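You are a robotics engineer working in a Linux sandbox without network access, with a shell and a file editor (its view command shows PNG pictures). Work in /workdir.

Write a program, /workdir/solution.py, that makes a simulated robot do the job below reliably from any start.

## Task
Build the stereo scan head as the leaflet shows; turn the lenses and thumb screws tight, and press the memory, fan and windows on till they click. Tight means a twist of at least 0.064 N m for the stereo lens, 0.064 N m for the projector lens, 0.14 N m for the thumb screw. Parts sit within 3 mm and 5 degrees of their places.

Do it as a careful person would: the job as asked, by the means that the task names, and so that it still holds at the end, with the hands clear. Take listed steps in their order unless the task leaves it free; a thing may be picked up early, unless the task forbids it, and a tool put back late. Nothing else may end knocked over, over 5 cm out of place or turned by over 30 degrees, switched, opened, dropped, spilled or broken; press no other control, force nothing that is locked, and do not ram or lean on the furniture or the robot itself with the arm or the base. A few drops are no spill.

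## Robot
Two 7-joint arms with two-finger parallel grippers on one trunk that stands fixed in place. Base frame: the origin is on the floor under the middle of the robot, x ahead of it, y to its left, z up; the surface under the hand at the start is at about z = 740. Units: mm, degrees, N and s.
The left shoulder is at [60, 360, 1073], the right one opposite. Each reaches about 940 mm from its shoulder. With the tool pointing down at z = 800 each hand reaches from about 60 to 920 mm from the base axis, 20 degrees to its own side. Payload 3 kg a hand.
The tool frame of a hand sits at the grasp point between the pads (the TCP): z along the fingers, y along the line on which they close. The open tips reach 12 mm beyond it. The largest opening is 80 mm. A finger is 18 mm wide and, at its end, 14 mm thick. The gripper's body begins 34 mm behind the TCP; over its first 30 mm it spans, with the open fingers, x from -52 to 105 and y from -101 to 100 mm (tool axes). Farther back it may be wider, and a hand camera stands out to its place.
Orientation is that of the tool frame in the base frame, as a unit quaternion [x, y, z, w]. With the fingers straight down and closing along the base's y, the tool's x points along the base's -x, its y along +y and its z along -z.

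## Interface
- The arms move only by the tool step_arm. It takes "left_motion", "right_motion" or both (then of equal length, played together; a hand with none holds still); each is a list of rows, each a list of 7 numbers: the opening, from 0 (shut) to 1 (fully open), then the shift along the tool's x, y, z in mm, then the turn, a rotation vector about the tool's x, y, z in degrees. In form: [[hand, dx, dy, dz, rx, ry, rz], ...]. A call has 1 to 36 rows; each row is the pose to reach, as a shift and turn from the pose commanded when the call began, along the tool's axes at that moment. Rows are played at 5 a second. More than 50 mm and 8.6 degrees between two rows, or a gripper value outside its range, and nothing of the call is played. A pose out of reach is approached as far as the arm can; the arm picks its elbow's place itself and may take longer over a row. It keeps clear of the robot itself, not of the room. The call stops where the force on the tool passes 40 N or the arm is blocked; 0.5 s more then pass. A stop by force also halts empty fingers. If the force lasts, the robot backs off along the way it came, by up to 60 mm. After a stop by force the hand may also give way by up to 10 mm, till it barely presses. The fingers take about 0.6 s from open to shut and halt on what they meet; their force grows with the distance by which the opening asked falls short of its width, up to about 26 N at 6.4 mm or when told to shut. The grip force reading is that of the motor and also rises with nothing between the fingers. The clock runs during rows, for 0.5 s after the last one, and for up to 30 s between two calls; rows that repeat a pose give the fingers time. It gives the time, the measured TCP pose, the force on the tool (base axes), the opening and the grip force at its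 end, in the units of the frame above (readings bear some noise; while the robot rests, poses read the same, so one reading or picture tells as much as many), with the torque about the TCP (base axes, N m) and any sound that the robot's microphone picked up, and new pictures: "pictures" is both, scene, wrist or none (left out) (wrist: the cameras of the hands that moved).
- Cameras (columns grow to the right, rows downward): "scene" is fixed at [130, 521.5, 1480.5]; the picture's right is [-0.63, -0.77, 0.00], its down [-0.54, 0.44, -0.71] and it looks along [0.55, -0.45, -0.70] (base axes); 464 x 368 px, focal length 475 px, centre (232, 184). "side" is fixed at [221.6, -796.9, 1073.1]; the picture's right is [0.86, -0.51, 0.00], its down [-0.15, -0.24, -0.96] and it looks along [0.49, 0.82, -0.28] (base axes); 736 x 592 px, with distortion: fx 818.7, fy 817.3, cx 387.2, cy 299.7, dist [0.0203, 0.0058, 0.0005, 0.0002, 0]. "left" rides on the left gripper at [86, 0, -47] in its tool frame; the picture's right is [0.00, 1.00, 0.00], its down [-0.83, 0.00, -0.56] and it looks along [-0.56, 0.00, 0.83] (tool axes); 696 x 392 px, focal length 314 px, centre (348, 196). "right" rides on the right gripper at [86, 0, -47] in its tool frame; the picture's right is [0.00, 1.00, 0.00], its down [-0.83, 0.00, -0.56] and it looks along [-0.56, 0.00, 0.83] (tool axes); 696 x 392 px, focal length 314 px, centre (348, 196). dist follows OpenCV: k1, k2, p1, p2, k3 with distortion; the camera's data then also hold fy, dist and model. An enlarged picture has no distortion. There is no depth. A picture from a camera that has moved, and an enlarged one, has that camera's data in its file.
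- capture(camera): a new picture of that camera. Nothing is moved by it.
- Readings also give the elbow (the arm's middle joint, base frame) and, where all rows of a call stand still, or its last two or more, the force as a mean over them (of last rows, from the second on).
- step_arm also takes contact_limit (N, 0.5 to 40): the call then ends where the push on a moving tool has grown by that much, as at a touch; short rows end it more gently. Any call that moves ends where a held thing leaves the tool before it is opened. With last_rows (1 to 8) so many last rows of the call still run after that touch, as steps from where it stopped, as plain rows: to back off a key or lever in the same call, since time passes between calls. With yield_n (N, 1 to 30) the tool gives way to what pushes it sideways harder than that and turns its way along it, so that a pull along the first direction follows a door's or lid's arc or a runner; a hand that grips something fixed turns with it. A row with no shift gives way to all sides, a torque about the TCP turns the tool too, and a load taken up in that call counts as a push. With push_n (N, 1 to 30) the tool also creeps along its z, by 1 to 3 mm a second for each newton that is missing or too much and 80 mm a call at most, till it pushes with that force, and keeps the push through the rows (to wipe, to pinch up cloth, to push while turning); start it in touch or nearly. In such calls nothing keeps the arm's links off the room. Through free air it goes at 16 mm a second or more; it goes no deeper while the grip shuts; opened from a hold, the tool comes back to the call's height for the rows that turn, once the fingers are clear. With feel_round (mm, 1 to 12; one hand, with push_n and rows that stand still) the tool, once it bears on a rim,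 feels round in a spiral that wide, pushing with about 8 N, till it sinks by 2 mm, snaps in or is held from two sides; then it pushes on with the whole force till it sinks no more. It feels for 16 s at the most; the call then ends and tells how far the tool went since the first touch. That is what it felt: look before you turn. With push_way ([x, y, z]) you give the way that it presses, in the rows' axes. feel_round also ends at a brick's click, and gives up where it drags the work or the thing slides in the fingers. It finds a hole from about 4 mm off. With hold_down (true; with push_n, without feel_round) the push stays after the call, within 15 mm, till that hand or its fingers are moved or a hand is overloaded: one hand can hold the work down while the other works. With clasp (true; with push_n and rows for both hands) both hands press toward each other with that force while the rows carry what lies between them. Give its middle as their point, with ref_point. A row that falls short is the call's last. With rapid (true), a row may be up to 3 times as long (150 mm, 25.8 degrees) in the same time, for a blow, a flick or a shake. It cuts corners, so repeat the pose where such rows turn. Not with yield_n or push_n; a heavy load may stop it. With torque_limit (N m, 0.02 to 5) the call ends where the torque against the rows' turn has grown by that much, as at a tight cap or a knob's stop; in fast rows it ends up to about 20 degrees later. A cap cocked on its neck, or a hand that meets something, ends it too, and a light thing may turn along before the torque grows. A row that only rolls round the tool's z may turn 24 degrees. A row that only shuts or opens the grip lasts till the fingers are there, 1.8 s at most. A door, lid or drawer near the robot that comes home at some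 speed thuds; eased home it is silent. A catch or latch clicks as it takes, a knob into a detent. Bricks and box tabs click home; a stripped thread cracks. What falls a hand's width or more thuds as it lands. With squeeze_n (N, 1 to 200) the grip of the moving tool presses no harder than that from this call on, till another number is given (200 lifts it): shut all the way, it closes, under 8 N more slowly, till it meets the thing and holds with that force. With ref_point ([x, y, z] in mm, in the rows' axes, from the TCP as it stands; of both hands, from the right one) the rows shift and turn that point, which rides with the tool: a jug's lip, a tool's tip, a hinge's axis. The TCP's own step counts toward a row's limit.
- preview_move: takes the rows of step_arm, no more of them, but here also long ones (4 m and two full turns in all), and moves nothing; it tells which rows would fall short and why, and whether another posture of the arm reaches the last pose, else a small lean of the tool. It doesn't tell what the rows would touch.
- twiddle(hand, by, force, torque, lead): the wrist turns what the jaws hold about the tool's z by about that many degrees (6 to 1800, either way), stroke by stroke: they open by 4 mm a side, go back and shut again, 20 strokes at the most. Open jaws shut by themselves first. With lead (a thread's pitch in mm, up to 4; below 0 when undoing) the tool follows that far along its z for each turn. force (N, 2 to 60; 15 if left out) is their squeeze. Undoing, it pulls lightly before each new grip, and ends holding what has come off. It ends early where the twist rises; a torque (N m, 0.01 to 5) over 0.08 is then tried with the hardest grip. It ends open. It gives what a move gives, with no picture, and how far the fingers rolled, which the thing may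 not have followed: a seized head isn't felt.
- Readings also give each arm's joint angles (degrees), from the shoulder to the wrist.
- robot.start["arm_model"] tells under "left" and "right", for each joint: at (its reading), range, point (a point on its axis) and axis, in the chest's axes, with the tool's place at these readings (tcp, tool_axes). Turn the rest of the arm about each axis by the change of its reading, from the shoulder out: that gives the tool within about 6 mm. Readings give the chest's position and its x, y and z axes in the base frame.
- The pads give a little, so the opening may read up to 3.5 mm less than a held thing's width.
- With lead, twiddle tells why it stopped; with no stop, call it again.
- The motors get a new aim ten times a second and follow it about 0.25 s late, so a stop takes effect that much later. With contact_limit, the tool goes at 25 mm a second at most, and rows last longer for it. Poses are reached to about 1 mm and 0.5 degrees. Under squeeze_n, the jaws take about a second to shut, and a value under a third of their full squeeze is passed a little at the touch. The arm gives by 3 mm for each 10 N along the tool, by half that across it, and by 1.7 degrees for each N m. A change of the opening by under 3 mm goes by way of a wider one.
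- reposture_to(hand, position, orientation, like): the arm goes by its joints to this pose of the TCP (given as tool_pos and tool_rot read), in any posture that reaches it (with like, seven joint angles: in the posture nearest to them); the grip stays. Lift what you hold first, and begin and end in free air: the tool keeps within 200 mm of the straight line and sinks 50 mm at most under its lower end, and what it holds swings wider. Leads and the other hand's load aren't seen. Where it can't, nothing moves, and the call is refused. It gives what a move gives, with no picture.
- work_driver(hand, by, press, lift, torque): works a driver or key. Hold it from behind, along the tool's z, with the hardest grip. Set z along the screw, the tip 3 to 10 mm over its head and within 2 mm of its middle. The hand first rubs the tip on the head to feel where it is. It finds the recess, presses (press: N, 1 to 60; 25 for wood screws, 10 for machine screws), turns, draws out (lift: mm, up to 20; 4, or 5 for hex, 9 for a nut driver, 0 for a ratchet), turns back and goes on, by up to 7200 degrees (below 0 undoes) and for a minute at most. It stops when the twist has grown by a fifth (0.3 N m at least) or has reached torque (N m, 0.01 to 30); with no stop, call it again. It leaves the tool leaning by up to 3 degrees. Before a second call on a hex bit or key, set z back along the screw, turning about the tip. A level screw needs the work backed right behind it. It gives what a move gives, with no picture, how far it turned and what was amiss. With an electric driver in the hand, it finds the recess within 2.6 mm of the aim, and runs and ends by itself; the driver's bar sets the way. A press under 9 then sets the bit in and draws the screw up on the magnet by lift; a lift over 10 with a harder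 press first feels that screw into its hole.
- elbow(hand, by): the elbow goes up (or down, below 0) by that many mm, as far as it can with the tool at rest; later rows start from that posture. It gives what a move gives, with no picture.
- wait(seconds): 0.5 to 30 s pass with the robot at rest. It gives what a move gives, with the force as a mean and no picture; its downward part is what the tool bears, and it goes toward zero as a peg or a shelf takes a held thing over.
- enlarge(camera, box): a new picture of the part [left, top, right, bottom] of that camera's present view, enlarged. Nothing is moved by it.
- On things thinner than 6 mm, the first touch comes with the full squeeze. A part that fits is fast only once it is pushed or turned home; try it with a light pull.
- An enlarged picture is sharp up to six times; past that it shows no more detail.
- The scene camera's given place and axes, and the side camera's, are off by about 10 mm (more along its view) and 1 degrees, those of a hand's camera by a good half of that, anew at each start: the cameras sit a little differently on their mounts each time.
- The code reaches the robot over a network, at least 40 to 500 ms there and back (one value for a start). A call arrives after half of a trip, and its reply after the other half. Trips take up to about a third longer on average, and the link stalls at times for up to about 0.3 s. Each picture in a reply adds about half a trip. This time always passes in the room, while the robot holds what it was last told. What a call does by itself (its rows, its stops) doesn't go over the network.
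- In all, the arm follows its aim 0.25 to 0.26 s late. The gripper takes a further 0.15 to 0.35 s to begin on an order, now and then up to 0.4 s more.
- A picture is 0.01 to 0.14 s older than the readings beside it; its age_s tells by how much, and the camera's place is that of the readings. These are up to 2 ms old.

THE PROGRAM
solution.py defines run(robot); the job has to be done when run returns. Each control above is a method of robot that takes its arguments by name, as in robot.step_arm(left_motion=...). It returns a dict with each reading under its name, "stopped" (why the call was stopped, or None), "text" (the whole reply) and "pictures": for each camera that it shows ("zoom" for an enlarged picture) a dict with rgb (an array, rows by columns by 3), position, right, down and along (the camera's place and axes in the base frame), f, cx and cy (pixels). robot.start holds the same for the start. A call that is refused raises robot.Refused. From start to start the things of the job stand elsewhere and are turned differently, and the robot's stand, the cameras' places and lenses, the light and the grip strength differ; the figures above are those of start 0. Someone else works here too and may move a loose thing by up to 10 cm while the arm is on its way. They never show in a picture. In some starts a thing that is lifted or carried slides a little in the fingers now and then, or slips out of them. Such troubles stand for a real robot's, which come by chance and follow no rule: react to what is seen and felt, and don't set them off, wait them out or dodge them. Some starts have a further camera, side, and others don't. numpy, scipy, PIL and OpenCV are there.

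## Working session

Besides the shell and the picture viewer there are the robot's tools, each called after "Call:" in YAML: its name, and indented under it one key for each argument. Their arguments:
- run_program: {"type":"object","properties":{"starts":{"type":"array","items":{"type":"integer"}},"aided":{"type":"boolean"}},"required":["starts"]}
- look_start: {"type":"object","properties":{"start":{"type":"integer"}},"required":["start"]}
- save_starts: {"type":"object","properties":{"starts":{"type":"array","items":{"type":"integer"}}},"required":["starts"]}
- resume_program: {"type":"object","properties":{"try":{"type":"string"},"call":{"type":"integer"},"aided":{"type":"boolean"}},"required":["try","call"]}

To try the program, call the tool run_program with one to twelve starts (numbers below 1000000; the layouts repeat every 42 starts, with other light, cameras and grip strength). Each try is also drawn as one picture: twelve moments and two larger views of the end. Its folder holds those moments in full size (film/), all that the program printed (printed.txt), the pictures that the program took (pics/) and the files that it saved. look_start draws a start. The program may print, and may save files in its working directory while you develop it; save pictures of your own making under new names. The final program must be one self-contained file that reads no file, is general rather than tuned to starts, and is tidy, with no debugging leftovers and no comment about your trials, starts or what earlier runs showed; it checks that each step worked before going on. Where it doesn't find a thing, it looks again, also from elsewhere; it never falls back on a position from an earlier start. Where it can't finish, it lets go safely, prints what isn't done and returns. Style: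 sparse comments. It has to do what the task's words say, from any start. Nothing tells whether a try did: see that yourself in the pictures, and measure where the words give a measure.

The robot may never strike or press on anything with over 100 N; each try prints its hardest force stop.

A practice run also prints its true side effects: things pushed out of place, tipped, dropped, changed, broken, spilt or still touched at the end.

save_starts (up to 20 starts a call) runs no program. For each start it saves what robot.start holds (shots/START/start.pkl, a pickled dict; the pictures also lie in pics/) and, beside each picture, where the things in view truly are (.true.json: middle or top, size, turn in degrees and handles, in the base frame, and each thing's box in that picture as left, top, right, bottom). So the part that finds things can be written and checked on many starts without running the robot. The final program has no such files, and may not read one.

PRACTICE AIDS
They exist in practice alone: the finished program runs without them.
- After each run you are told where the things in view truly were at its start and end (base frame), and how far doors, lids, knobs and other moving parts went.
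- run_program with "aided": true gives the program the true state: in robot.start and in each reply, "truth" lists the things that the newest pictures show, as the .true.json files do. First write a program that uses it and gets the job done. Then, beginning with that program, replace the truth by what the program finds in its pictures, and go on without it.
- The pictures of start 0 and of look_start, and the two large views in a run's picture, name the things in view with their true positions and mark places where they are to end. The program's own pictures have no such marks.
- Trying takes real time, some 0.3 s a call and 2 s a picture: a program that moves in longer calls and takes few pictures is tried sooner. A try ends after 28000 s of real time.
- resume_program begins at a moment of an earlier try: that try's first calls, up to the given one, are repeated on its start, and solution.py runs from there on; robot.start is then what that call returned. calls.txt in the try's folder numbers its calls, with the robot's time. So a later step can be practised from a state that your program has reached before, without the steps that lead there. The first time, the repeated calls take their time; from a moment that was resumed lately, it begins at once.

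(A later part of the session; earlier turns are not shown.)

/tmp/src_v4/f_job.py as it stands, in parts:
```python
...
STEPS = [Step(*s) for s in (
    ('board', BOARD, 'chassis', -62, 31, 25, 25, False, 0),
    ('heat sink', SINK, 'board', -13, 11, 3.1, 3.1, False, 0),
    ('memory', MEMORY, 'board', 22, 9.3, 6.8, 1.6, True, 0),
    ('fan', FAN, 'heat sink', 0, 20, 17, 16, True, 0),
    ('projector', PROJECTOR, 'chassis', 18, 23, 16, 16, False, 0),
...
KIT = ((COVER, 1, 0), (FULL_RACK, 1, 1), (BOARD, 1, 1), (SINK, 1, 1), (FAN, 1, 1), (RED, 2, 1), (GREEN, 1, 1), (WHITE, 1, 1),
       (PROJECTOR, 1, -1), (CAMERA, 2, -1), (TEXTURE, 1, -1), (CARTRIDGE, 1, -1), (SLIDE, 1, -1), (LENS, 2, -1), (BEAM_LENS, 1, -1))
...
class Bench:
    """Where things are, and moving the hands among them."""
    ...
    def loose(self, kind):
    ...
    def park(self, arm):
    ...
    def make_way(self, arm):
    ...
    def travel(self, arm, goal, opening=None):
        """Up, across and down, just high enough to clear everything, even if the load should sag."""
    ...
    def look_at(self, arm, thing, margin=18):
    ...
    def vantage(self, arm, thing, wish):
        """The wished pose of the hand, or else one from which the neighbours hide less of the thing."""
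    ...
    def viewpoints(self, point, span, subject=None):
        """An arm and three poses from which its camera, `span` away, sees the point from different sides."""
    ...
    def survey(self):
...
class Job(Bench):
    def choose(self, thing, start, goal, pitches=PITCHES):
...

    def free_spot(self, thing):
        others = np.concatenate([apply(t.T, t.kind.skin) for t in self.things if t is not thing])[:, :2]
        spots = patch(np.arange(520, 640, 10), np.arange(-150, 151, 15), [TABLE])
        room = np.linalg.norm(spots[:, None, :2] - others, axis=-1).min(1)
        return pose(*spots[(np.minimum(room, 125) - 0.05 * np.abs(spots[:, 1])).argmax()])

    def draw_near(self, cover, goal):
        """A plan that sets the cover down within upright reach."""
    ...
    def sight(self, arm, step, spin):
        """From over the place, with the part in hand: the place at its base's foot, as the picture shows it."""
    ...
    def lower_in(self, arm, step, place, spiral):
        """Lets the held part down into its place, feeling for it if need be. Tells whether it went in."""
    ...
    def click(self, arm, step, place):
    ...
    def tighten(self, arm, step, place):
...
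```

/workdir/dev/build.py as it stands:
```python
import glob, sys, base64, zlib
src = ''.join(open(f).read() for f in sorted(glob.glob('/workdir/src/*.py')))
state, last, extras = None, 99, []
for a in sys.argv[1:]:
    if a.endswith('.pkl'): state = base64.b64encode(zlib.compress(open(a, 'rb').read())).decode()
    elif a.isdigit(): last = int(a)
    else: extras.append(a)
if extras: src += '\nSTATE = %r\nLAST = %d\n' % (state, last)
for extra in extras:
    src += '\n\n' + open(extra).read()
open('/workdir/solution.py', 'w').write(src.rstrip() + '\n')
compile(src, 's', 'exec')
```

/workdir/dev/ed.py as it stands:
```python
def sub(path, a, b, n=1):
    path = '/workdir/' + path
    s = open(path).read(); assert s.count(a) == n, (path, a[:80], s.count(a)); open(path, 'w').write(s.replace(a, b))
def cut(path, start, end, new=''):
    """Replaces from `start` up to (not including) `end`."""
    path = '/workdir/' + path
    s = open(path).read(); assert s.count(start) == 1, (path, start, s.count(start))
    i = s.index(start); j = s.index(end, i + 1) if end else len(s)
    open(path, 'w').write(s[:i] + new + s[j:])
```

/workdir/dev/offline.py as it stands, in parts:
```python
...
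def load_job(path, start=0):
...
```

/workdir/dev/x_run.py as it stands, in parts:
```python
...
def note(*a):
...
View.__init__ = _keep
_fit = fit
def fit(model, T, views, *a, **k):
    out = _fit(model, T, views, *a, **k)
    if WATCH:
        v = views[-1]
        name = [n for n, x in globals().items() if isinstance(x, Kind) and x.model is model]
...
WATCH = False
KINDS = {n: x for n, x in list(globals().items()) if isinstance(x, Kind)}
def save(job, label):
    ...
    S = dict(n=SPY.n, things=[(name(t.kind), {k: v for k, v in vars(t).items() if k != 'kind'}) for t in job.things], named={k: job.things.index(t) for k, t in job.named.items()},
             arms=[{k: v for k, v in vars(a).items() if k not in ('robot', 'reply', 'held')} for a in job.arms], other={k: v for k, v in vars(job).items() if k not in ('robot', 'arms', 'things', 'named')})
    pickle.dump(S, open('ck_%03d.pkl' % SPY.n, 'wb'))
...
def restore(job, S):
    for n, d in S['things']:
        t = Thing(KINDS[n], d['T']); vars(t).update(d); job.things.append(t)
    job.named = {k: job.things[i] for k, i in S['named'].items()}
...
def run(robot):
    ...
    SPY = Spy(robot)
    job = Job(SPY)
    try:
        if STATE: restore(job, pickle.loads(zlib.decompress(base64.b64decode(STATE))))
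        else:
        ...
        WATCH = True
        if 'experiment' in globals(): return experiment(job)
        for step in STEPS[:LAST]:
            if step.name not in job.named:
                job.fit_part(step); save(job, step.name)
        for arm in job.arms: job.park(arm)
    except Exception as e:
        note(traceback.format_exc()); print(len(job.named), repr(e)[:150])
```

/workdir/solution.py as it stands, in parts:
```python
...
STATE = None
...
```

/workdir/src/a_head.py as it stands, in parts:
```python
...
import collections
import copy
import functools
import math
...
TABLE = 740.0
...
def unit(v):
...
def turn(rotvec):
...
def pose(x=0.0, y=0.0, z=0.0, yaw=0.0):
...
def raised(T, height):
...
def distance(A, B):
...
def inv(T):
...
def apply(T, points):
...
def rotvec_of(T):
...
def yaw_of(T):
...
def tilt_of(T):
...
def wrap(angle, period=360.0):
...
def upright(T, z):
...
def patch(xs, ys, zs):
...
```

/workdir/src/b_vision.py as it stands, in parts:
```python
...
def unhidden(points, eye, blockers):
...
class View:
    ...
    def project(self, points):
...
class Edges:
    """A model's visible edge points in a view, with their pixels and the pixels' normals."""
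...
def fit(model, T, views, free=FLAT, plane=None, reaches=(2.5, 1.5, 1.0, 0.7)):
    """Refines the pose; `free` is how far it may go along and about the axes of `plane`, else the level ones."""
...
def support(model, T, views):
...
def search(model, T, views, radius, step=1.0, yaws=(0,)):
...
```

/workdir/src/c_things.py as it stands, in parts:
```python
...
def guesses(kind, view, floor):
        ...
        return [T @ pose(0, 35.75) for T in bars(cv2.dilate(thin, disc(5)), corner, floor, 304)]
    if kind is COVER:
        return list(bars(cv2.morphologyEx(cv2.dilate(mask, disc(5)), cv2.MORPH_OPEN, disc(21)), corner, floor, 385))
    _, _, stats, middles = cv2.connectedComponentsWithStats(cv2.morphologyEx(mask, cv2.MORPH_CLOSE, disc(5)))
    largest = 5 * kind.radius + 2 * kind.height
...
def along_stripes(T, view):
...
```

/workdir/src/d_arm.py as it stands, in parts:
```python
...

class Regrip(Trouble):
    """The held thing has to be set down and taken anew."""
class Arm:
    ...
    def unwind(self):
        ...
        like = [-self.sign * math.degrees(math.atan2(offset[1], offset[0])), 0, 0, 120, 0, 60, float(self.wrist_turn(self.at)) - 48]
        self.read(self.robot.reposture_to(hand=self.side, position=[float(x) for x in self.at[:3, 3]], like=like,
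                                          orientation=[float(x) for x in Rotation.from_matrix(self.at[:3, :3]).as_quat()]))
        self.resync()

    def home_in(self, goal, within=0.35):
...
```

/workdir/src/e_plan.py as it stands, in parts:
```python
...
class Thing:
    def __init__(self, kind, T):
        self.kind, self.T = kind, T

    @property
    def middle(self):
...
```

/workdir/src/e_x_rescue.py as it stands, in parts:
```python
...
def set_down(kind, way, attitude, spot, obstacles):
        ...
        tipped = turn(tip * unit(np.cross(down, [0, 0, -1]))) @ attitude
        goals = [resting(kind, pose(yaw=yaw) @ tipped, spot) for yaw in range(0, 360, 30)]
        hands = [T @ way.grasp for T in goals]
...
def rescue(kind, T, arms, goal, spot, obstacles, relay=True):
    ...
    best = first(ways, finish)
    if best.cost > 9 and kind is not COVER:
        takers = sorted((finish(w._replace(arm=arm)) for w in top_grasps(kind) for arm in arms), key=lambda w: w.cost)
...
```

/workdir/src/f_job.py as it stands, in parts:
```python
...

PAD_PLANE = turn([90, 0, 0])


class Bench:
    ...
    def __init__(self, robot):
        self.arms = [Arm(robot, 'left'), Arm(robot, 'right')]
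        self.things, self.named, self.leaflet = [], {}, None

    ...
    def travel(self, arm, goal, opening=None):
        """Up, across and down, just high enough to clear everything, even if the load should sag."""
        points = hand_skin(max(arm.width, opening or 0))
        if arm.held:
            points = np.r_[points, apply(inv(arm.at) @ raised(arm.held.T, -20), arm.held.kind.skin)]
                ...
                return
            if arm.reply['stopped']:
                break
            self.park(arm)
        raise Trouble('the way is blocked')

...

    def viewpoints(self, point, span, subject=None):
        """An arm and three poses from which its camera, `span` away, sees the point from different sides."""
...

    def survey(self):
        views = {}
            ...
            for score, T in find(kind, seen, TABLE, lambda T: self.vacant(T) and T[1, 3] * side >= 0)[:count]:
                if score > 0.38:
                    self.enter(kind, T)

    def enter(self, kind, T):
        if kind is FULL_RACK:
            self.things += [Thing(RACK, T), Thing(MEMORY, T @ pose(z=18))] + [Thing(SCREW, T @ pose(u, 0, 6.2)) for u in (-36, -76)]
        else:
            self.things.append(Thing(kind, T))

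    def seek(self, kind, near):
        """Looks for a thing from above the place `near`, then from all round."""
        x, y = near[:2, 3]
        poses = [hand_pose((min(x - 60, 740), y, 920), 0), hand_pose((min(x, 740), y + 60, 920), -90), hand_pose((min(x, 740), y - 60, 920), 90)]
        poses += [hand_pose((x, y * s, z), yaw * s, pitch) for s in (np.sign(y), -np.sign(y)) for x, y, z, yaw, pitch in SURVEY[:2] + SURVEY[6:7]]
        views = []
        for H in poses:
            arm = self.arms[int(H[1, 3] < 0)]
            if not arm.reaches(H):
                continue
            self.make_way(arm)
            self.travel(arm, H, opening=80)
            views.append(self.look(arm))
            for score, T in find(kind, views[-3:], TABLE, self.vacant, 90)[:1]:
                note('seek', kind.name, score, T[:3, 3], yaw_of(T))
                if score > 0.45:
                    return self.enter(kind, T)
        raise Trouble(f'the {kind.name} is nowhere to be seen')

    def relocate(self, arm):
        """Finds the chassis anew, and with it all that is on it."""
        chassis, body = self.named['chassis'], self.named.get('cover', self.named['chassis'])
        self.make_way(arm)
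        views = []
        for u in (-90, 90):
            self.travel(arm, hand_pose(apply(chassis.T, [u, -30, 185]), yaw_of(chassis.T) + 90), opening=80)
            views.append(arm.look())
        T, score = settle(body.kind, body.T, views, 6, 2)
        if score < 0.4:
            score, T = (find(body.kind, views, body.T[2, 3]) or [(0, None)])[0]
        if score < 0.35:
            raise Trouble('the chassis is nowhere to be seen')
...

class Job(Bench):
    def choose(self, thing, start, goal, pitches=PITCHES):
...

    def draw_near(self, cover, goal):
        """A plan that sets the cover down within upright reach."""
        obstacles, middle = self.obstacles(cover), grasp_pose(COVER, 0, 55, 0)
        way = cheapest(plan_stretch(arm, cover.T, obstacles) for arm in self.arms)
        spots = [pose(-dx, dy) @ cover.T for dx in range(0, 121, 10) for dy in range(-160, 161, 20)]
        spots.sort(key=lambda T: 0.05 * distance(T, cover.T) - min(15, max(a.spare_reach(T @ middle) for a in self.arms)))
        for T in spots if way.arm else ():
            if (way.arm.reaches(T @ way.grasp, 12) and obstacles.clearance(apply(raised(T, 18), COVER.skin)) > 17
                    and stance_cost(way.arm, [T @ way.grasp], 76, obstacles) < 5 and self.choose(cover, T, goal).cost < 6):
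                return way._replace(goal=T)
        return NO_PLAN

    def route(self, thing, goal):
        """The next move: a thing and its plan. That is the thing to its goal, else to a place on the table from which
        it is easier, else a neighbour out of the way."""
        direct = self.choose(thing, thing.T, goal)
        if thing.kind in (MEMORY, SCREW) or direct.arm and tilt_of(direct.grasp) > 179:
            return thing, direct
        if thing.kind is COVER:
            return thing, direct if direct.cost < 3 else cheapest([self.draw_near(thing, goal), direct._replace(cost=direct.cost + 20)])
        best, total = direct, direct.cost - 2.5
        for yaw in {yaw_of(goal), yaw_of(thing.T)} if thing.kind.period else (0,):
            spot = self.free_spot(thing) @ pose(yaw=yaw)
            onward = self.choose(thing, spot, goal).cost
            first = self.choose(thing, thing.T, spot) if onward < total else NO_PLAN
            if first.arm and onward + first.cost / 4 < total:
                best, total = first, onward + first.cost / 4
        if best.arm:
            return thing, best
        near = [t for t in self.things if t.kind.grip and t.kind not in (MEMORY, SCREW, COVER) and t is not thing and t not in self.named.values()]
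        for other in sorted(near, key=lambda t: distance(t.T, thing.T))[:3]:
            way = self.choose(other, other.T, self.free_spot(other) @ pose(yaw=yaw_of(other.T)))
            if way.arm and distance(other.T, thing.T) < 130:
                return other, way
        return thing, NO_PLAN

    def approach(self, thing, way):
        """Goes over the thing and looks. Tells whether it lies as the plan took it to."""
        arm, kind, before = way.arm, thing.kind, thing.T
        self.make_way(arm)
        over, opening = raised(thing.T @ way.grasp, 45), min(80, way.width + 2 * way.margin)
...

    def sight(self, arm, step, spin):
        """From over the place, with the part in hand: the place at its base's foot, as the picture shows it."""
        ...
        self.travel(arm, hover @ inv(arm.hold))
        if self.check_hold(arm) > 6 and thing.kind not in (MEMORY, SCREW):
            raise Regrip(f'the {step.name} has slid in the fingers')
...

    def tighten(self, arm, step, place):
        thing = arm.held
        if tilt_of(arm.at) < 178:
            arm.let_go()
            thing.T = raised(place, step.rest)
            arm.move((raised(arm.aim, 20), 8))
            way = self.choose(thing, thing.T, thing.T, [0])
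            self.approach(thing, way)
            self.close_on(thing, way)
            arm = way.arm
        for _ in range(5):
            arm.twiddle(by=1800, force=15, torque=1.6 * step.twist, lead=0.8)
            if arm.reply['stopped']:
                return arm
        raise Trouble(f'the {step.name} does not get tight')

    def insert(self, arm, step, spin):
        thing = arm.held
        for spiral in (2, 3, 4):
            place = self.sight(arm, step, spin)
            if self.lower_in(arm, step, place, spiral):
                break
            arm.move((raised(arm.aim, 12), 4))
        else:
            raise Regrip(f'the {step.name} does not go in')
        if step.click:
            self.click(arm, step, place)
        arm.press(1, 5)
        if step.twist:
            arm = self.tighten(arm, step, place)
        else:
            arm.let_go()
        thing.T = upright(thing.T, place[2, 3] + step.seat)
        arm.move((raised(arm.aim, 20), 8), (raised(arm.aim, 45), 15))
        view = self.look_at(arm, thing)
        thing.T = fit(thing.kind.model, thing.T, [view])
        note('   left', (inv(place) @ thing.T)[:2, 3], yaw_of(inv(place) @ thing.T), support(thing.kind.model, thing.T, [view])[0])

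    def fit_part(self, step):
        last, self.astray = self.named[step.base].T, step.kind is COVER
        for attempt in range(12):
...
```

```bash
cd /workdir && python3 - <<'E'
exec(open('/workdir/dev/ed.py').read())
F = 'src/f_job.py'
sub(F, "PAD_PLANE = turn([90, 0, 0])\n", """# Places over which to look for a thing that is missing.
STATIONS = np.array([(x, k * y, TABLE + 15) for x, y in ((600, 140), (600, 400), (820, 130), (800, 400), (620, 620)) for k in (1, -1)])

PAD_PLANE = turn([90, 0, 0])
""")
sub(F, "self.things, self.named, self.leaflet = [], {}, None", "self.things, self.named, self.leaflet, self.astray = [], {}, None, False")
sub(F, """            if arm.reply['stopped']:
                break
            self.park(arm)
""", """            self.park(arm)
""")
sub(F, """        points = hand_skin(max(arm.width, opening or 0))
""", """        points = hand_skin(round(max(arm.width, opening or 0)))
""")
cut(F, "    def viewpoints(", "    def survey(", '''    def viewpoints(self, point, span, pitches):
        """An arm and three poses from which its camera, `span` away, sees the point from different sides."""
        arm, obstacles = self.arms[int(point[1] < 0)], self.obstacles()
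        for tried in (pitches, (5, 20, 35)):
            poses = [hand_pose(point, yaw, pitch) @ pose(*-(CAMERA_AT + span * CAMERA_WAY)) for yaw in range(0, 360, 30) for pitch in tried]
            poses = [H for H, cost in zip(poses, stance_cost(arm, poses, 80, obstacles) + awkward(arm, poses)) if cost < 2.5]
            if len(poses) > 3:
                break
        ball, blockers = point + patch([-8, 8], [-8, 8], [0, 8]), self.blockers(pose(*point), ())
        worth = np.array([0.1 + unhidden(ball, apply(H, CAMERA_AT), blockers).mean() - abs(arm.wrist_turn(H)) / 2000 for H in poses])
        ways, chosen = np.array([H[:3, :3] @ CAMERA_WAY for H in poses]), []
        for _ in range(min(3, len(poses))):
            chosen.append(worth.argmax())
            worth = worth * np.minimum(np.linalg.norm(ways - ways[chosen[-1]], axis=1), 0.9)
        return arm, sorted((poses[i] for i in chosen), key=arm.wrist_turn, reverse=bool(arm.wrist_turn(arm.at) > 0))

    def look_round(self, point, radius=None, span=260):
        """Three views of the point: close ones, `radius` wide, or else wide ones from above."""
        arm, poses = self.viewpoints(point, *((170, (-20, 0, 20)) if radius else (span, (-20, -5))))
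        self.make_way(arm)
        views = []
        for H in poses:
            self.travel(arm, H, opening=80)
            views.append(self.look(arm, point if radius else None, radius))
        return views

''')
cut(F, "                if score > 0.38:", "class Job(Bench):", '''                if score > 0.38:
                    self.enter(kind, T)
        for kind, count, side in KIT:
            for _ in range(count - len(self.loose(RACK if kind is FULL_RACK else kind))):
                self.seek(kind, np.array([650 if side else 840, 250 * side, TABLE]))

    def enter(self, kind, T):
        if kind is FULL_RACK:
            self.things += [Thing(RACK, T), Thing(MEMORY, T @ pose(z=18))] + [Thing(SCREW, T @ pose(u, 0, 6.2)) for u in (-36, -76)]
        else:
            self.things.append(Thing(kind, T))

    def examine(self, kind, point):
        """Looks closely at the point, and enters the thing if it is there. Tells whether it was."""
        for _ in range(2):
            views = self.look_round(point, kind.radius + kind.height / 2 + 14)
            if len(views) < 2:
                break
            middle = (places(kind, views, self.things, self.leaflet, point, 24, 2) or [(0, point)])[0][1]
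            T = Sighting(kind, views, middle, self.obstacles()).recognise()
            if T is not None:
                thing = Thing(kind, settled(kind, T))
                if all(np.linalg.norm(t.middle - thing.middle) > 9 or t.kind is not kind for t in self.things):
                    self.things.append(thing)
                    return True
            if np.linalg.norm(middle - point) < 12:
                break
            point = middle
        return False

    def spot_large(self, kind, views, last):
        """Enters the cover or the full rack if the wide views show it. Tells whether they do."""
        for score, T in find(kind, views, TABLE, self.vacant, 90)[:1]:
            note('   spot', kind.name, score, T[:3, 3])
            if score > 0.5:
                self.enter(kind, T)
                return True
        T = None if last is None else Sighting(kind, views, last[:3, 3], self.obstacles()).follow(raised(last, -40), 90, 40)
        if T is not None:
            self.enter(kind, settled(kind, T))
        return T is not None

    def seek(self, kind, near, last=None):
        """Looks for a thing round the point `near`, then all over the table. `last` is the pose from which it fell."""
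        tried = []
        for centre in [np.array([*near[:2], TABLE + 15])] + sorted(STATIONS, key=lambda s: np.linalg.norm(s - near)):
            views = self.look_round(centre, span=330 if kind is COVER else 260)
            if not views:
                continue
            if kind in (COVER, FULL_RACK):
                if self.spot_large(kind, views, last):
                    return
                continue
            for score, point in places(kind, views, self.things, self.leaflet, centre, 240, 6):
                note('   place', kind.name, score, point)
                if all(np.linalg.norm(point - p) > 20 for p in tried):
                    tried.append(point)
                    if self.examine(kind, point):
                        return
        raise Trouble(f'the {kind.name} is nowhere to be seen')

    def follow_rack(self):
        """Finds the rack anew, and with it what stands in it. Tells whether it had moved."""
        rack, = self.loose(RACK)
        load = [t for t in self.things if t is rack or t.kind in RACKED and tilt_of(t.T) < 1 and rack.covers(t.middle)]
        self.things = [t for t in self.things if t not in load]
        views = self.look_round(rack.middle)
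        self.things += load
        starts = (search(RACK.model, rack.T @ pose(yaw=yaw), views, 120, 4.0) for yaw in range(-40, 41, 5))
        T, score = max((settle(RACK, T, views, 5, 5) for T in starts), key=lambda found: found[1])
        note('   rack', score, T[:3, 3], yaw_of(T), rack.T[:3, 3], yaw_of(rack.T))
        shift = T @ inv(rack.T)
        if score < 0.45 or distance(T, rack.T) < 4 and abs(yaw_of(shift)) < 4:
            return False
        for thing in load:
            thing.T = shift @ thing.T
        return True

    def relocate(self):
        """Finds the chassis anew, and with it all that is on it."""
        arm, chassis = self.arms[1], self.named['chassis']
        body = self.named.get('cover', chassis)
        self.make_way(arm)
        views = []
        for u in (-90, 90):
            self.travel(arm, hand_pose(apply(chassis.T, [u, -30, 185]), yaw_of(chassis.T) + 90), opening=80)
            views.append(self.look(arm, subjects=[body]))
        T, score = settle(body.kind, body.T, views, 6, 2)
        if score < 0.45:
            views = self.look_round(body.middle, span=330)
            for view in views:
                view.blockers = view.blockers[:1]
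            score, T = max([(score, T)] + find(body.kind, views, body.T[2, 3]), key=lambda found: found[0])
        if score < 0.35:
            raise Trouble('the chassis is nowhere to be seen')
        note('relocate', score, (inv(body.T) @ T)[:2, 3], yaw_of(inv(body.T) @ T))
        shift = T @ inv(body.T)
        for thing in self.named.values():
            thing.T = shift @ thing.T
        self.astray = False


''')
cut(F, "    def draw_near(", "    def sight(", '''    def draw_near(self, cover, goal):
        """A plan that draws the cover over the table to within upright reach."""
        obstacles, middle = self.obstacles(cover), grasp_pose(COVER, 0, 55, 0)
        way = cheapest(plan_stretch(arm, cover.T, obstacles) for arm in self.arms)
        spots = [pose(-dx, dy) @ cover.T for dx in range(0, 121, 10) for dy in range(-160, 161, 20)]
        spots.sort(key=lambda T: 0.05 * distance(T, cover.T) - min(15, max(a.spare_reach(T @ middle) for a in self.arms)))
        for T in spots if way.arm else ():
            if (way.arm.reaches(T @ way.grasp, 12) and obstacles.clearance(apply(raised(T, 18), COVER.skin)) > 17
                    and stance_cost(way.arm, [T @ way.grasp], 76, obstacles) < 5 and self.choose(cover, T, goal).cost < 6):
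                return way._replace(goal=T)
        return NO_PLAN

    def route_upright(self, thing, goal):
        """A plan that takes the thing to its goal, or else to a place on the table from which that is easier."""
        direct = self.choose(thing, thing.T, goal)
        if thing.kind in RACKED or direct.arm and tilt_of(direct.grasp) > 179:
            return direct
        if thing.kind is COVER:
            return direct if direct.cost < 3 else cheapest([self.draw_near(thing, goal), direct._replace(cost=direct.cost + 20)])
        best, total = direct, direct.cost - 2.5
        for yaw in {yaw_of(goal), yaw_of(thing.T)} if thing.kind.period else (0,):
            spot = self.free_spot(thing) @ pose(yaw=yaw)
            onward = self.choose(thing, spot, goal).cost
            first = self.choose(thing, thing.T, spot) if onward < total else NO_PLAN
            if first.arm and onward + first.cost / 4 < total:
                best, total = first, onward + first.cost / 4
        return best

    def route(self, thing, goal):
        """The next move: this thing, or else a neighbour that is in the way, and its plan."""
        way = self.route_upright(thing, goal) if thing.stands else NO_PLAN
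        if not way.arm:
            way = rescue(thing.kind, thing.T, self.arms, goal, self.free_spot(thing), self.obstacles(thing))
        if way.arm:
            return thing, way
        near = [t for t in self.things if t.stands and t.kind.grip and t.kind not in (*RACKED, COVER) and t is not thing and t not in self.named.values()]
        for other in sorted(near, key=lambda t: distance(t.T, thing.T))[:3]:
            way = self.choose(other, other.T, self.free_spot(other) @ pose(yaw=yaw_of(other.T)))
            if way.arm and distance(other.T, thing.T) < 130:
                return other, way
        raise Trouble(f'there is no way to grip the {thing.kind.name}')

    def approach(self, thing, way):
        """Goes over the thing and looks. Tells whether it lies as the plan took it to."""
        arm, kind, before = way.arm, thing.kind, thing.T
        self.make_way(arm)
        over, opening = backed(thing.T @ way.grasp, 45), min(80, way.width + 2 * way.margin)
        stands = [self.vantage(arm, thing, over)]
        if kind is MEMORY and thing.stands:
            stands.insert(0, raised(over, 15) @ pose(y=50 * np.sign(over[:2, 1] @ (arm.shoulder - thing.middle)[:2])))
        views = []
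        for H in stands:
            self.travel(arm, H, opening)
            views.append(self.look_at(arm, thing))
        if thing.stands:
            T, score = settle(kind, thing.T, views, *((10, 3) if kind is COVER else (5, 8)))
            thing.T = along_stripes(T, views[-1]) if kind is SLIDE else T
        else:
            score, T = refine(kind, thing.T, views)
            note('   still there', score, np.linalg.norm(Thing(kind, T).middle - thing.middle))
            score = score - 0.15 if np.linalg.norm(Thing(kind, T).middle - thing.middle) < 4 else 0
        if score < 0.45:
            thing.T = before
            raise Missing(f'the {kind.name} is not where it was')
        if distance(before, thing.T) > 3 or abs(wrap(yaw_of(thing.T) - yaw_of(before))) > 5:
            return False
        if H is not over:
            self.travel(arm, over)
        return True

    def shut_on(self, thing, way, goal):
        arm = way.arm
        arm.grip(0)
        if not max(0 if way.loose else way.width - 4, 0.25 * way.width, 1.2) < arm.width < way.width + 3:
            raise Lost(f'the {thing.kind.name} is not gripped')
        dx, _, dz = (inv(goal) @ arm.at)[:3, 3]
        arm.take(thing, inv(way.grasp @ pose(dx, 0, dz)))

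    def close_on(self, thing, way):
        arm, goal = way.arm, thing.T @ way.grasp
        thin = apply(thing.T, thing.kind.skin)[:, 2].max() - apply(goal, hand_skin(0))[:, 2].min() < 4
        stop = raised(goal, 2 * thin)
        if not arm.move((backed(stop, 22), 10), (stop, 5), contact_limit=8) and np.linalg.norm((arm.at - stop)[:3, 3]) > 2.5:
            raise Lost(f'the fingers met something at the {thing.kind.name}')
        if not arm.reply['stopped']:
            arm.home_in(stop, 0.5)
        if thin:
            arm.press(1.5, 9)
        self.shut_on(thing, way, goal)

    def note_hold(self, arm):
        """Keeps how the camera sees the held thing, so as to tell later whether it has slid."""
        thing = arm.held
        view = self.look_at(arm, thing, 30)
        T = fit(thing.kind.model, thing.T, [view], np.array([2, 2, 0.3, 0.02, 0.02, 0.05]), arm.at @ pose(z=5) @ PAD_PLANE)
        arm.seen = inv(arm.at) @ T
        if thing.kind is SLIDE and thing.stands:
            note('   stripes', yaw_of(inv(T) @ along_stripes(T, view)))
            arm.take(thing, arm.hold @ inv(T) @ along_stripes(T, view))
        note('   in hand', support(thing.kind.model, T, [view])[0])

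    def pick(self, thing, way):
        self.close_on(thing, way)
        self.note_hold(way.arm)
        way.arm.move((raised(way.arm.aim, 25), 6))

    def drag(self, thing, way):
        arm, shift = way.arm, way.goal @ inv(thing.T)
        self.close_on(thing, way)
        start = raised(arm.aim, 1.5)
        arm.move((start, 2), (shift @ start, 8), contact_limit=12)
        self.release(arm)

    def check_hold(self, arm):
        """Looks whether the held thing has slid down in the fingers, and allows for it. Tells by how much."""
        thing = arm.held
        view, model, T = self.look_at(arm, thing, 30), thing.kind.model, arm.at @ arm.seen
        drop = max(np.arange(0, 24, 0.7), key=lambda d: support(model, raised(T, -d), [view])[0] - 0.08 * (d > 1.5))
        now = fit(model, raised(T, -drop), [view], np.array([0.05, 0.05, 3, 1e-4, 1e-4, 1e-4]), reaches=(1.0, 0.7))
        drop, score = T[2, 3] - now[2, 3], support(model, now, [view])[0]
        note('   SLID' if drop > 0.9 else '   sag', drop, score)
        if drop > 0.9:
            arm.slid(drop)
        return drop if score > 0.45 else np.inf

    def release(self, arm):
        """Sets the held thing down on what is just below it."""
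        thing = arm.held
        arm.press(3, 10)
        arm.press(1, 4)
        arm.let_go(5)
        thing.T = upright(thing.T, TABLE) if tilt_of(thing.T) < 25 else thing.T
        arm.move((backed(arm.aim, 35), 10))

    def put_down(self, arm, goal):
        thing = arm.held
        self.travel(arm, raised(goal, 30) @ inv(arm.hold))
        self.check_hold(arm)
        arm.move((raised(goal, 4) @ inv(arm.hold), 5), contact_limit=4)
        self.release(arm)
        if tilt_of(goal) > 1 or thing.kind in RACKED or thing.has_fallen:
            self.find_anew(thing)

    def lay_aside(self, arm):
        thing = arm.held
        spot, way = self.free_spot(thing), Plan(0, arm, inv(arm.hold), width=arm.width)
        options = (set_down(thing.kind, way, T, spot, self.obstacles(thing)) for T in (np.eye(4), lying_flat(thing.kind, thing.T)))
        self.put_down(arm, next((w.goal for w in options if w.arm), resting(thing.kind, thing.T, spot)))

    def find_anew(self, thing):
        self.things.remove(thing)
        if thing.kind is COVER or not self.examine(thing.kind, thing.middle):
            self.seek(thing.kind, thing.middle, thing.T)

    def hand_over(self, thing, way):
        """The other hand takes the held thing from its top."""
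        giver, other, taker = way.arm, way.handover, way.handover.arm
        self.travel(giver, way.goal @ inv(giver.hold))
        views, aside = [self.look_at(giver, thing, 25)], pose(y=70 * taker.sign)
        try:
            far, near = (thing.T @ other.grasp @ pose(z=-back) for back in (80, 40))
            self.travel(taker, aside @ far, other.width + 2 * other.margin)
            for H in (far, near):
                taker.move((H, 15), contact_limit=6)
                views.append(self.look_at(taker, thing, 25))
                views[-1].blockers.append((giver.at, hand_solids(giver.width)))
            T = Sighting(thing.kind, views, thing.middle, self.obstacles(thing)).follow(thing.T, 14, 12)
            if T is None:
                raise Regrip(f'the {thing.kind.name} is not to be seen in the fingers')
            note('   seen in hand', (inv(thing.T) @ T)[:3, 3], rotvec_of(inv(thing.T) @ T))
            giver.take(thing, inv(giver.at) @ T)
            goal = T @ other.grasp
            if hands_apart(way._replace(grasp=inv(giver.hold)), other) < -0.5:
                raise Regrip(f'the {thing.kind.name} has slid in the fingers')
            if not taker.move((goal @ pose(z=-25), 8), (goal, 4), contact_limit=4):
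                raise Regrip('the hands have met')
            taker.home_in(goal, 0.5)
            self.shut_on(thing, other, goal)
        except Trouble as reason:
            taker.let_go()
            self.withdraw(taker)
            raise Regrip(reason)
        giver.let_go()
        self.withdraw(giver)
        self.note_hold(taker)

    def withdraw(self, arm):
        back = arm.aim @ pose(z=-70)
        arm.move((back, 10), (pose(y=70 * arm.sign) @ back, 25))
        self.park(arm)

''')
sub(F, "thing.kind not in (MEMORY, SCREW)", "thing.kind not in RACKED")
cut(F, "    def tighten(", None, '''    def tighten(self, arm, step, place):
        """Turns the held part home with an upright hand. Gives the arm that did it."""
        thing = arm.held
        if tilt_of(arm.at) < 178:
            arm.let_go()
            thing.T = raised(place, step.rest)
            arm.move((raised(arm.aim, 20), 8))
            way = self.choose(thing, thing.T, thing.T, [0])
            if not way.arm:
                raise Trouble(f'the {step.name} is out of reach')
            self.approach(thing, way)
            self.close_on(thing, way)
            arm = way.arm
        start, depth, rolled = arm.at[:3, 3].copy(), step.rest - step.seat, 0
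        full = depth / PITCH * 360
        for by in [360] + [720] * 9:
            arm.twiddle(by=by, force=15, torque=1.6 * step.twist, lead=PITCH)
            rolled += arm.reply['fingers rolled']
            if arm.reply['stopped']:
                if rolled > 0.6 * full:
                    return arm
                arm.twiddle(by=-max(rolled, 60), force=15, lead=-PITCH)
                rolled = 0
            goal = arm.aim.copy()
            goal[:3, 3] = start - [0, 0, 0.7 * depth * min(1, rolled / full)]
            arm.home_in(goal, 0.6)
        raise Trouble(f'the {step.name} does not get tight')

    def is_home(self, arm, thing, step, place):
        """Looks whether the part, let go, sits in its place."""
        view = self.look_at(arm, thing)
        thing.T = fit(thing.kind.model, thing.T, [view])
        if thing.kind is SLIDE:
            thing.T = along_stripes(thing.T, view)
        off = 0 if not thing.kind.period else abs(wrap(yaw_of(inv(place) @ thing.T), thing.kind.period))
        note('   left', (inv(place) @ thing.T)[:2, 3], off, support(thing.kind.model, thing.T, [view])[0])
        return support(thing.kind.model, thing.T, [view])[0] > 0.45 and distance(place, thing.T) < 3 and off < (2.5 if thing.kind is SLIDE else 4.5)

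    def insert(self, arm, step, spin):
        """Puts the held part in. Tells whether it is done."""
        thing = arm.held
        for spiral in (2, 3, 4):
            place = self.sight(arm, step, spin)
            if self.lower_in(arm, step, place, spiral):
                break
            arm.move((raised(arm.aim, 12), 4))
        else:
            raise Regrip(f'the {step.name} does not go in')
        if step.click:
            self.click(arm, step, place)
        arm.press(1, 5)
        if step.twist:
            arm = self.tighten(arm, step, place)
        else:
            arm.let_go()
        thing.T = upright(thing.T, place[2, 3] + step.seat)
        arm.move((raised(arm.aim, 20), 8), (raised(arm.aim, 45), 15))
        return self.is_home(arm, thing, step, place) or step.click or step.twist

    def carry(self, thing, way, step, goal):
        """Carries out the plan. Tells whether that has finished the step."""
        start = thing.T
        home = thing.kind is step.kind and np.linalg.norm(((way.handover or way).goal - goal)[:3, 3]) < 1
        if thing.kind is COVER and not home and thing.stands and start[2, 3] < TABLE + 1:
            return self.drag(thing, way)
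        self.pick(thing, way)
        try:
            if way.handover:
                self.hand_over(thing, way)
                way = way.handover
            if not home:
                return self.put_down(way.arm, way.goal)
            if self.insert(way.arm, step, yaw_of(inv(goal) @ way.goal)):
                return True
            thing.has_fallen = True
        except Regrip as reason:
            note('REGRIP', reason)
            if tilt_of(start) < 1 and start[2, 3] < TABLE + 1 and thing.kind not in RACKED:
                self.put_down(way.arm, start)
            else:
                self.lay_aside(way.arm)

    def fit_part(self, step):
        self.astray |= step.kind is COVER
        for attempt in range(16):
            if self.astray:
                self.relocate()
            goal = self.named[step.base].T @ pose(step.u, 0, step.rest)
            thing = min(self.loose(step.kind), key=lambda t: self.choose(t, t.T, goal).cost if t.kind is SCREW and t.stands else distance(t.T, goal) * t.stands)
            thing, way = self.route(thing, goal)
            note(step.name, '/', thing.kind.name, 'handover' if way.handover else 'final' if distance(way.goal, goal) < 1 else 'relay', way.arm.side, way.cost, way.grasp[:3, 3], lean_and_yaw(thing.T @ way.grasp), way.margin, way.width, way.loose)
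            try:
                if self.approach(thing, way) and self.carry(thing, way, step, goal):
                    self.named[step.name] = thing
                    return
            except Lost as reason:
                note('LOST', reason)
                for arm in self.arms:
                    if arm.at[2, 3] < 1000:
                        arm.let_go(4)
                        arm.move((backed(arm.aim, 40), 10))
                if not (isinstance(reason, Missing) and thing.kind in RACKED and self.follow_rack()):
                    self.things.remove(thing)
                    self.seek(thing.kind, thing.middle, thing.T)
        raise Trouble(f'the {step.name} does not get into its place')

    def finish(self):
        """Sets down whatever is held, and draws both hands clear."""
        for arm in self.arms:
            with contextlib.suppress(Trouble):
                if arm.held:
                    self.lay_aside(arm)
            with contextlib.suppress(Trouble):
                self.park(arm)
''')
sub(F, "PAD_PLANE = turn([90, 0, 0])\n", "PAD_PLANE = turn([90, 0, 0])\nPITCH = 0.9  # of the threads\n")
sub('src/a_head.py', "import copy\n", "import contextlib\nimport copy\n")
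sub('src/d_arm.py', "class Regrip(", '''class Missing(Lost):
    """A thing has gone before it was touched."""


class Regrip(''')
sub('src/d_arm.py', """        self.read(self.robot.reposture_to(hand=self.side, position=[float(x) for x in self.at[:3, 3]], like=like,
                                          orientation=[float(x) for x in Rotation.from_matrix(self.at[:3, :3]).as_quat()]))
        self.resync()
""", """        with contextlib.suppress(self.robot.Refused):
            self.read(self.robot.reposture_to(hand=self.side, position=[float(x) for x in self.at[:3, 3]], like=like,
                                              orientation=[float(x) for x in Rotation.from_matrix(self.at[:3, :3]).as_quat()]))
            self.resync()
""")
sub('src/e_plan.py', """        self.kind, self.T = kind, T

""", """        self.kind, self.T, self.has_fallen = kind, T, False

    @property
    def stands(self):
        return tilt_of(self.T) < 1

""")
E
cat /tmp/rescue.txt | tail -n +11
```

```text
CARTRIDGE 10_11 tilt  90 at [613  63   7]  76s l 14.5 w30 m7 lean 10 HANDOVER z850 leans 54 54 room 2.3
CARTRIDGE 11_10 tilt  90 at [629 -11   7]  54s l 6.6 w16 m4 lean 0 HANDOVER z855 leans 69 69 room 4.7
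CARTRIDGE 12_05 tilt 180 at [ 563 -279   14]  56s r 3.0 w16 m7 lean 0 HANDOVER z860 leans 90 90 room 8.2
CARTRIDGE 13_04 tilt  90 at [ 713 -100    7]  80s r 10.9 w30 m7 lean 0 HANDOVER z853 leans 72 72 room 1.4
```

```bash
cd /workdir && python3 - <<'E'
exec(open('/workdir/dev/ed.py').read())
F = 'src/f_job.py'
sub('src/e_plan.py', "self.kind, self.T, self.has_fallen = kind, T, False", "self.kind, self.T = kind, T\n        self.stood = None  # its last place on the table")
sub(F, " or thing.kind in RACKED or thing.has_fallen:", " or thing.kind in RACKED:")
cut(F, "    def lay_aside(", "    def find_anew(", '''    def lay_aside(self, arm):
        thing = arm.held
        spot, way = self.free_spot(thing), Plan(0, arm, inv(arm.hold), width=arm.width)
        options = (set_down(thing.kind, way, T, spot, self.obstacles(thing)) for T in (np.eye(4), lying_flat(thing.kind, thing.T)))
        self.put_down(arm, thing.stood if thing.stood is not None else next((w.goal for w in options if w.arm), resting(thing.kind, thing.T, spot)))

''')
cut(F, "    def carry(", "    def fit_part(", '''    def carry(self, thing, way, step, goal):
        """Carries out the plan. Tells whether that has finished the step."""
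        home = thing.kind is step.kind and np.linalg.norm(((way.handover or way).goal - goal)[:3, 3]) < 1
        if thing.stands and thing.T[2, 3] < TABLE + 1 and thing.kind not in RACKED:
            thing.stood = thing.T
            if thing.kind is COVER and not home and abs(way.grasp[0, 3]) + 200 * abs(way.grasp[2, 1]) > 20:
                return self.drag(thing, way)
        self.pick(thing, way)
        try:
            if way.handover:
                self.hand_over(thing, way)
                way = way.handover
            return self.insert(way.arm, step, yaw_of(inv(goal) @ way.goal)) if home else self.put_down(way.arm, way.goal)
        except Regrip as reason:
            note('REGRIP', reason)
            self.lay_aside(way.arm)

''')
sub(F, '''    def free_spot(self, thing):
''', '''    def free_spot(self, thing):
        if thing.kind is COVER:
            return self.cover_spot
''')
sub(F, "            thing.stood = thing.T\n", "            thing.stood = thing.T\n            self.cover_spot = thing.T if thing.kind is COVER else self.cover_spot\n")
sub(F, "self.things, self.named, self.leaflet, self.astray = [], {}, None, False", "self.things, self.named, self.astray = [], {}, False\n        self.leaflet = self.cover_spot = None")
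sub(F, """            if (way.arm.reaches(T @ way.grasp, 12) and obstacles.clearance(apply(raised(T, 18), COVER.skin)) > 17
""", """            swept = np.array([apply(raised(cover.T + t * (T - cover.T), 18), COVER.skin) for t in np.linspace(0.2, 1, 9)])
            if (way.arm.reaches(T @ way.grasp, 12) and (obstacles.clearance(swept) > np.linspace(5, 17, 9)).all()
""")
sub('src/e_x_rescue.py', "goals = [resting(kind, pose(yaw=yaw) @ tipped, spot) for yaw in range(0, 360, 30)]", "goals = [resting(kind, pose(yaw=yaw_of(spot) + yaw) @ tipped, spot) for yaw in range(0, 360, 360 if kind is COVER else 30)]")
sub('src/e_x_rescue.py', "    if best.cost > 9 and kind is not COVER:", "    if kind is COVER:\n        return best\n    if best.cost > 9:")
sub('dev/x_run.py', "        for arm in job.arms: job.park(arm)\n", "        job.finish()\n")
sub('dev/x_run.py', "t = Thing(KINDS[n], d['T']); vars(t).update(d); job.things.append(t)", "t = Thing(KINDS[n], d['T']); vars(t).update(d); job.things.append(t)")
E
cat > src/g_run.py <<'E'


def run(robot):
    job = Job(robot)
    try:
        job.survey()
        for step in STEPS:
            job.fit_part(step)
    except (Trouble, robot.Refused) as reason:
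        print(f'Stopped, because {reason}. Not done:', ', '.join(step.name for step in STEPS if step.name not in job.named))
    job.finish()
E
cat > /tmp/t.py <<'E'
exec(open('/workdir/dev/offline.py').read())
import time
for s in range(10):
    job = load_job('runs/025_start%d/ck_036.pkl' % s)
    if not job.loose(COVER): continue
    job.things = [t for t in job.things if t.kind in (CHASSIS, COVER, RACK, SCREW, RED, GREEN, WHITE)]
    c = job.loose(COVER)[0]; t0 = time.time()
    w = job.route_upright(c, job.named['chassis'].T @ pose(z=16))
    print(s, w.arm.side, round(w.cost, 1), (w.goal - c.T)[:3, 3], w.grasp[:3, 3], 'drag' if abs(w.grasp[0, 3]) + 200 * abs(w.grasp[2, 1]) > 20 else '', round(time.time() - t0))
E
python3 /tmp/t.py; tail -n +15 /tmp/rescue.txt
```

```text
0 right 3.0 [-70. -60.   0.] [64.55  0.   70.99] drag 6
1 left 1.3 [-40.  20.   0.] [-4.55  0.   70.99]  4
2 left 6.8 [ -60. -100.    0.] [-63.69  -1.64  70.72] drag 6
3 right 5.5 [ -50. -120.    0.] [64.55 -1.11 70.91] drag 5
4 left 2.7 [-70.  20.   0.] [-64.55   0.    70.99] drag 4
5 right 1.1 [-20. -20.   0.] [ 1.45 -0.24 69.92]  3
6 right 0.6 [-40.   0.   0.] [ 1.45 -0.   69.92]  3
7 right 1.1 [-20. -20.   0.] [ 1.45 -0.24 69.92]  3
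9 right 3.2 [-10. -80.   0.] [ 0.86 -0.89 69.32] drag 4
CARTRIDGE 14_08 tilt  90 at [ 607 -174    7]  81s r 9.9 w30 m7 lean 10 HANDOVER z852 leans 72 72 room 2.3
CARTRIDGE 15_01 tilt  90 at [812 -36   7]  19s NONE
CARTRIDGE 16_00 tilt  90 at [ 594 -297    7]   5s r 6.8 w16 m7 lean 20 -> tilt 16 lean 54
CARTRIDGE 17_09 tilt  90 at [ 607 -375    7]  80s r 4.2 w16 m7 lean 0 HANDOVER z852 leans 57 57 room 10.0
FAN       11_00 tilt 180 at [661 225   6]  17s l 7.4 w33 m7 lean 10 HANDOVER z895 leans 88 88 room 8.5
FAN       14_12 tilt 180 at [628 171   6]  17s l 5.9 w33 m7 lean 0 HANDOVER z895 leans 90 90 room 13.1
PROJECTOR 13_07 tilt  19 at [720 -93  21]   8s r 2.9 w37 m7 lean 42 -> tilt 0 lean 55
PROJECTOR 16_04 tilt  90 at [ 648 -285   18]   7s r 6.9 w41 m7 lean 40 -> tilt 20 lean 30
PROJECTOR 17_08 tilt 161 at [610 -98  17]  40s r 3.4 w37 m7 lean 12 HANDOVER z893 leans 83 83 room 17.1
SINK      11_13 tilt  88 at [672 -28  33]  23s r 6.9 w28 m7 lean 25 -> tilt 10 lean 58
```

```bash
cd /workdir && python3 - <<'E'
import pickle
pos = {n: list(pickle.load(open('shots/%d/start.pkl' % n, 'rb'))['left_tool_pos']) for n in range(20)}
open('dev/e_drop.py', 'w').write('POS = %r\n' % {n: [round(float(x)) for x in p] for n, p in pos.items()} + '''
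ORDERS = [['board*', 'memory*', 'heat sink*', 'fan*'], ['projector*', 'slide*', 'projector lens*'], ['left camera*', 'cartridge*', 'texture camera*', 'left lens*'],
          ['cover', 'left screw*', 'right screw*'], ['cover*', 'left red window*', 'white window*', 'green window*']]
def experiment(job):
    start = SPY._r.start
    n = min(POS, key=lambda k: np.linalg.norm(np.array(POS[k]) - start['left_tool_pos']))
    rng = np.random.default_rng(int(abs(start['left_wrist_force'][0]) * 1000) + n)
    pending = []
    def sight(arm, step, spin):
        if pending:
            pending.pop()
            thing, base = arm.held, job.named[step.base]
            hover = raised(base.T @ pose(step.u, 0, 0, spin), 110 if thing.kind is COVER else step.entry + 35) @ inv(arm.hold)
            H = hover.copy(); t = rng.uniform(0.15, 0.8)
            H[:2, 3] += (1 - t) * (arm.aim - hover)[:2, 3]
            if thing.kind is not COVER:
                for _ in range(20):
                    L = pose(*H[:3, 3]) @ turn(unit(np.r_[rng.normal(size=2), 0]) * rng.choice([40, 55, 65])) @ pose(*-H[:3, 3]) @ H
                    if stance_cost(arm, [L], 80, job.obstacles(thing), 25)[0] + awkward(arm, [L])[0] < 2: H = L; break
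            while job.obstacles(thing).clearance(apply(H @ arm.hold, thing.kind.skin)) < 25: H = raised(H, 5)
            job.travel(arm, H)
            arm.held = None
            arm.grip(80)
            note('DROP', thing.kind.name, thing.middle, tilt_of(thing.T))
            raise Lost('dropped on purpose')
        return Job.sight(job, arm, step, spin)
    job.sight = sight
    for name in ORDERS[n % 5]:
        step, = [s for s in STEPS if s.name == name.rstrip('*')]
        pending[:] = [1] * name.endswith('*')
        if step.base not in job.named: continue
        try:
            job.fit_part(step); save(job, step.name); print('done', name)
        except Trouble as e:
            note('TROUBLE', traceback.format_exc()); print('failed', name, e); job.finish()
    job.finish()
''')
E
python3 - <<'E'
exec(open('/workdir/dev/ed.py').read())
sub('dev/x_run.py', "_fit = fit\n", """_sure = Sighting.sure
def _shown(self, T):
    out = _sure(self, T); ims = []
    for v in self.views:
        a = v.picture['rgb'][:, :, ::-1].copy()
        for p in Edges(self.look.model, T, v).uv: cv2.circle(a, tuple(int(x) for x in np.round(p * 16)), 14, (255, 0, 255), -1, cv2.LINE_AA, 4)
        for q in np.linspace(0, 1, 20): cv2.circle(a, tuple(int(x) for x in v.project(apply(T, [0, 0, self.kind.height + 8 * q]))), 2, (0, 255, 255), -1)
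        h, w = a.shape[:2]; ims.append(cv2.resize(a[:, (w - h) // 2:(w + h) // 2] if self.kind.radius < 100 else a, (260, 260), interpolation=cv2.INTER_AREA))
    cv2.imwrite('s%03d.jpg' % SPY.n, np.hstack(ims))
    pickle.dump((self.kind.name, [(v.picture, v.mount, v.blockers) for v in self.views], self.point, T), open('s%03d.pkl' % SPY.n, 'wb'))
    note('   picture s%03d' % SPY.n, 'accepted' if out is not None else 'rejected')
    return out
Sighting.sure = _shown
_seek = Bench.seek
def _saved_seek(self, kind, near, last=None):
    if WATCH: self.lost = (kind.name, near, last); save(self, 'seek')
    return _seek(self, kind, near, last)
Bench.seek = _saved_seek
_route = Job.route
def _saved_route(self, thing, goal):
    if not thing.stands: save(self, 'route')
    return _route(self, thing, goal)
Job.route = _saved_route
_fit = fit
""")
sub('dev/x_run.py', "    if WATCH:\n        v = views[-1]", "    if WATCH and any(x.model is model for x in KINDS.values()):\n        v = views[-1]")
sub('dev/x_run.py', "if k not in ('robot', 'arms', 'things', 'named')}", "if k not in ('robot', 'arms', 'things', 'named', 'sight')}")
sub('dev/x_run.py', "    job = Job(SPY)\n", "    job = Job(SPY)\n    job.lost = None\n")
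sub('dev/x_run.py', "        if 'experiment' in globals(): return experiment(job)\n", "        if STATE and job.lost and SEEK: job.seek([k for k in KINDS.values() if k.name == job.lost[0]][0], *job.lost[1:])\n        if 'experiment' in globals(): return experiment(job)\n")
sub('dev/build.py', "LAST = %d\\n' % (state, last)", "LAST = %d\\nSEEK = %r\\n' % (state, last, 'seek' in sys.argv)")
sub('dev/build.py', "    elif a.isdigit()", "    elif a == 'seek': pass\n    elif a.isdigit()")
E
tail -n +25 /tmp/rescue.txt; pkill -f t_rescue; python3 dev/build.py dev/x_run.py dev/e_drop.py
```

```text
SINK      12_15 tilt  90 at [718 132  13]  25s l 5.1 w19 m7 lean 20 HANDOVER z851 leans 74 35 room 5.6
SLIDE     10_13 tilt  90 at [506 -49   6]  34s l 11.7 w14 m7 lean 20 -> tilt 20 lean 50
SLIDE     12_12 tilt 180 at [692 -71  24]  38s r 12.9 w14 m7 lean 40 HANDOVER z894 leans 80 80 room 5.6
SLIDE     13_15 tilt  90 at [ 508 -482    6]  22s r 15.6 w14 m7 lean 20 HANDOVER z894 leans 84 84 room 2.2
SLIDE     14_04 tilt  90 at [ 764 -379    6]  18s r 13.2 w14 m7 lean 10 HANDOVER z856 leans 32 70 room 3.5
SLIDE     17_13 tilt  90 at [769  60   6]  13s r 14.0 w14 m7 lean 30 HANDOVER z854 leans 30 68 room 5.1
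TEXTURE   10_12 tilt  90 at [ 913 -228   10]   8s NONE
TEXTURE   12_10 tilt  90 at [ 750 -229   10]  22s r 2.7 w22 m7 lean 0 HANDOVER z850 leans 69 69 room 9.7
```

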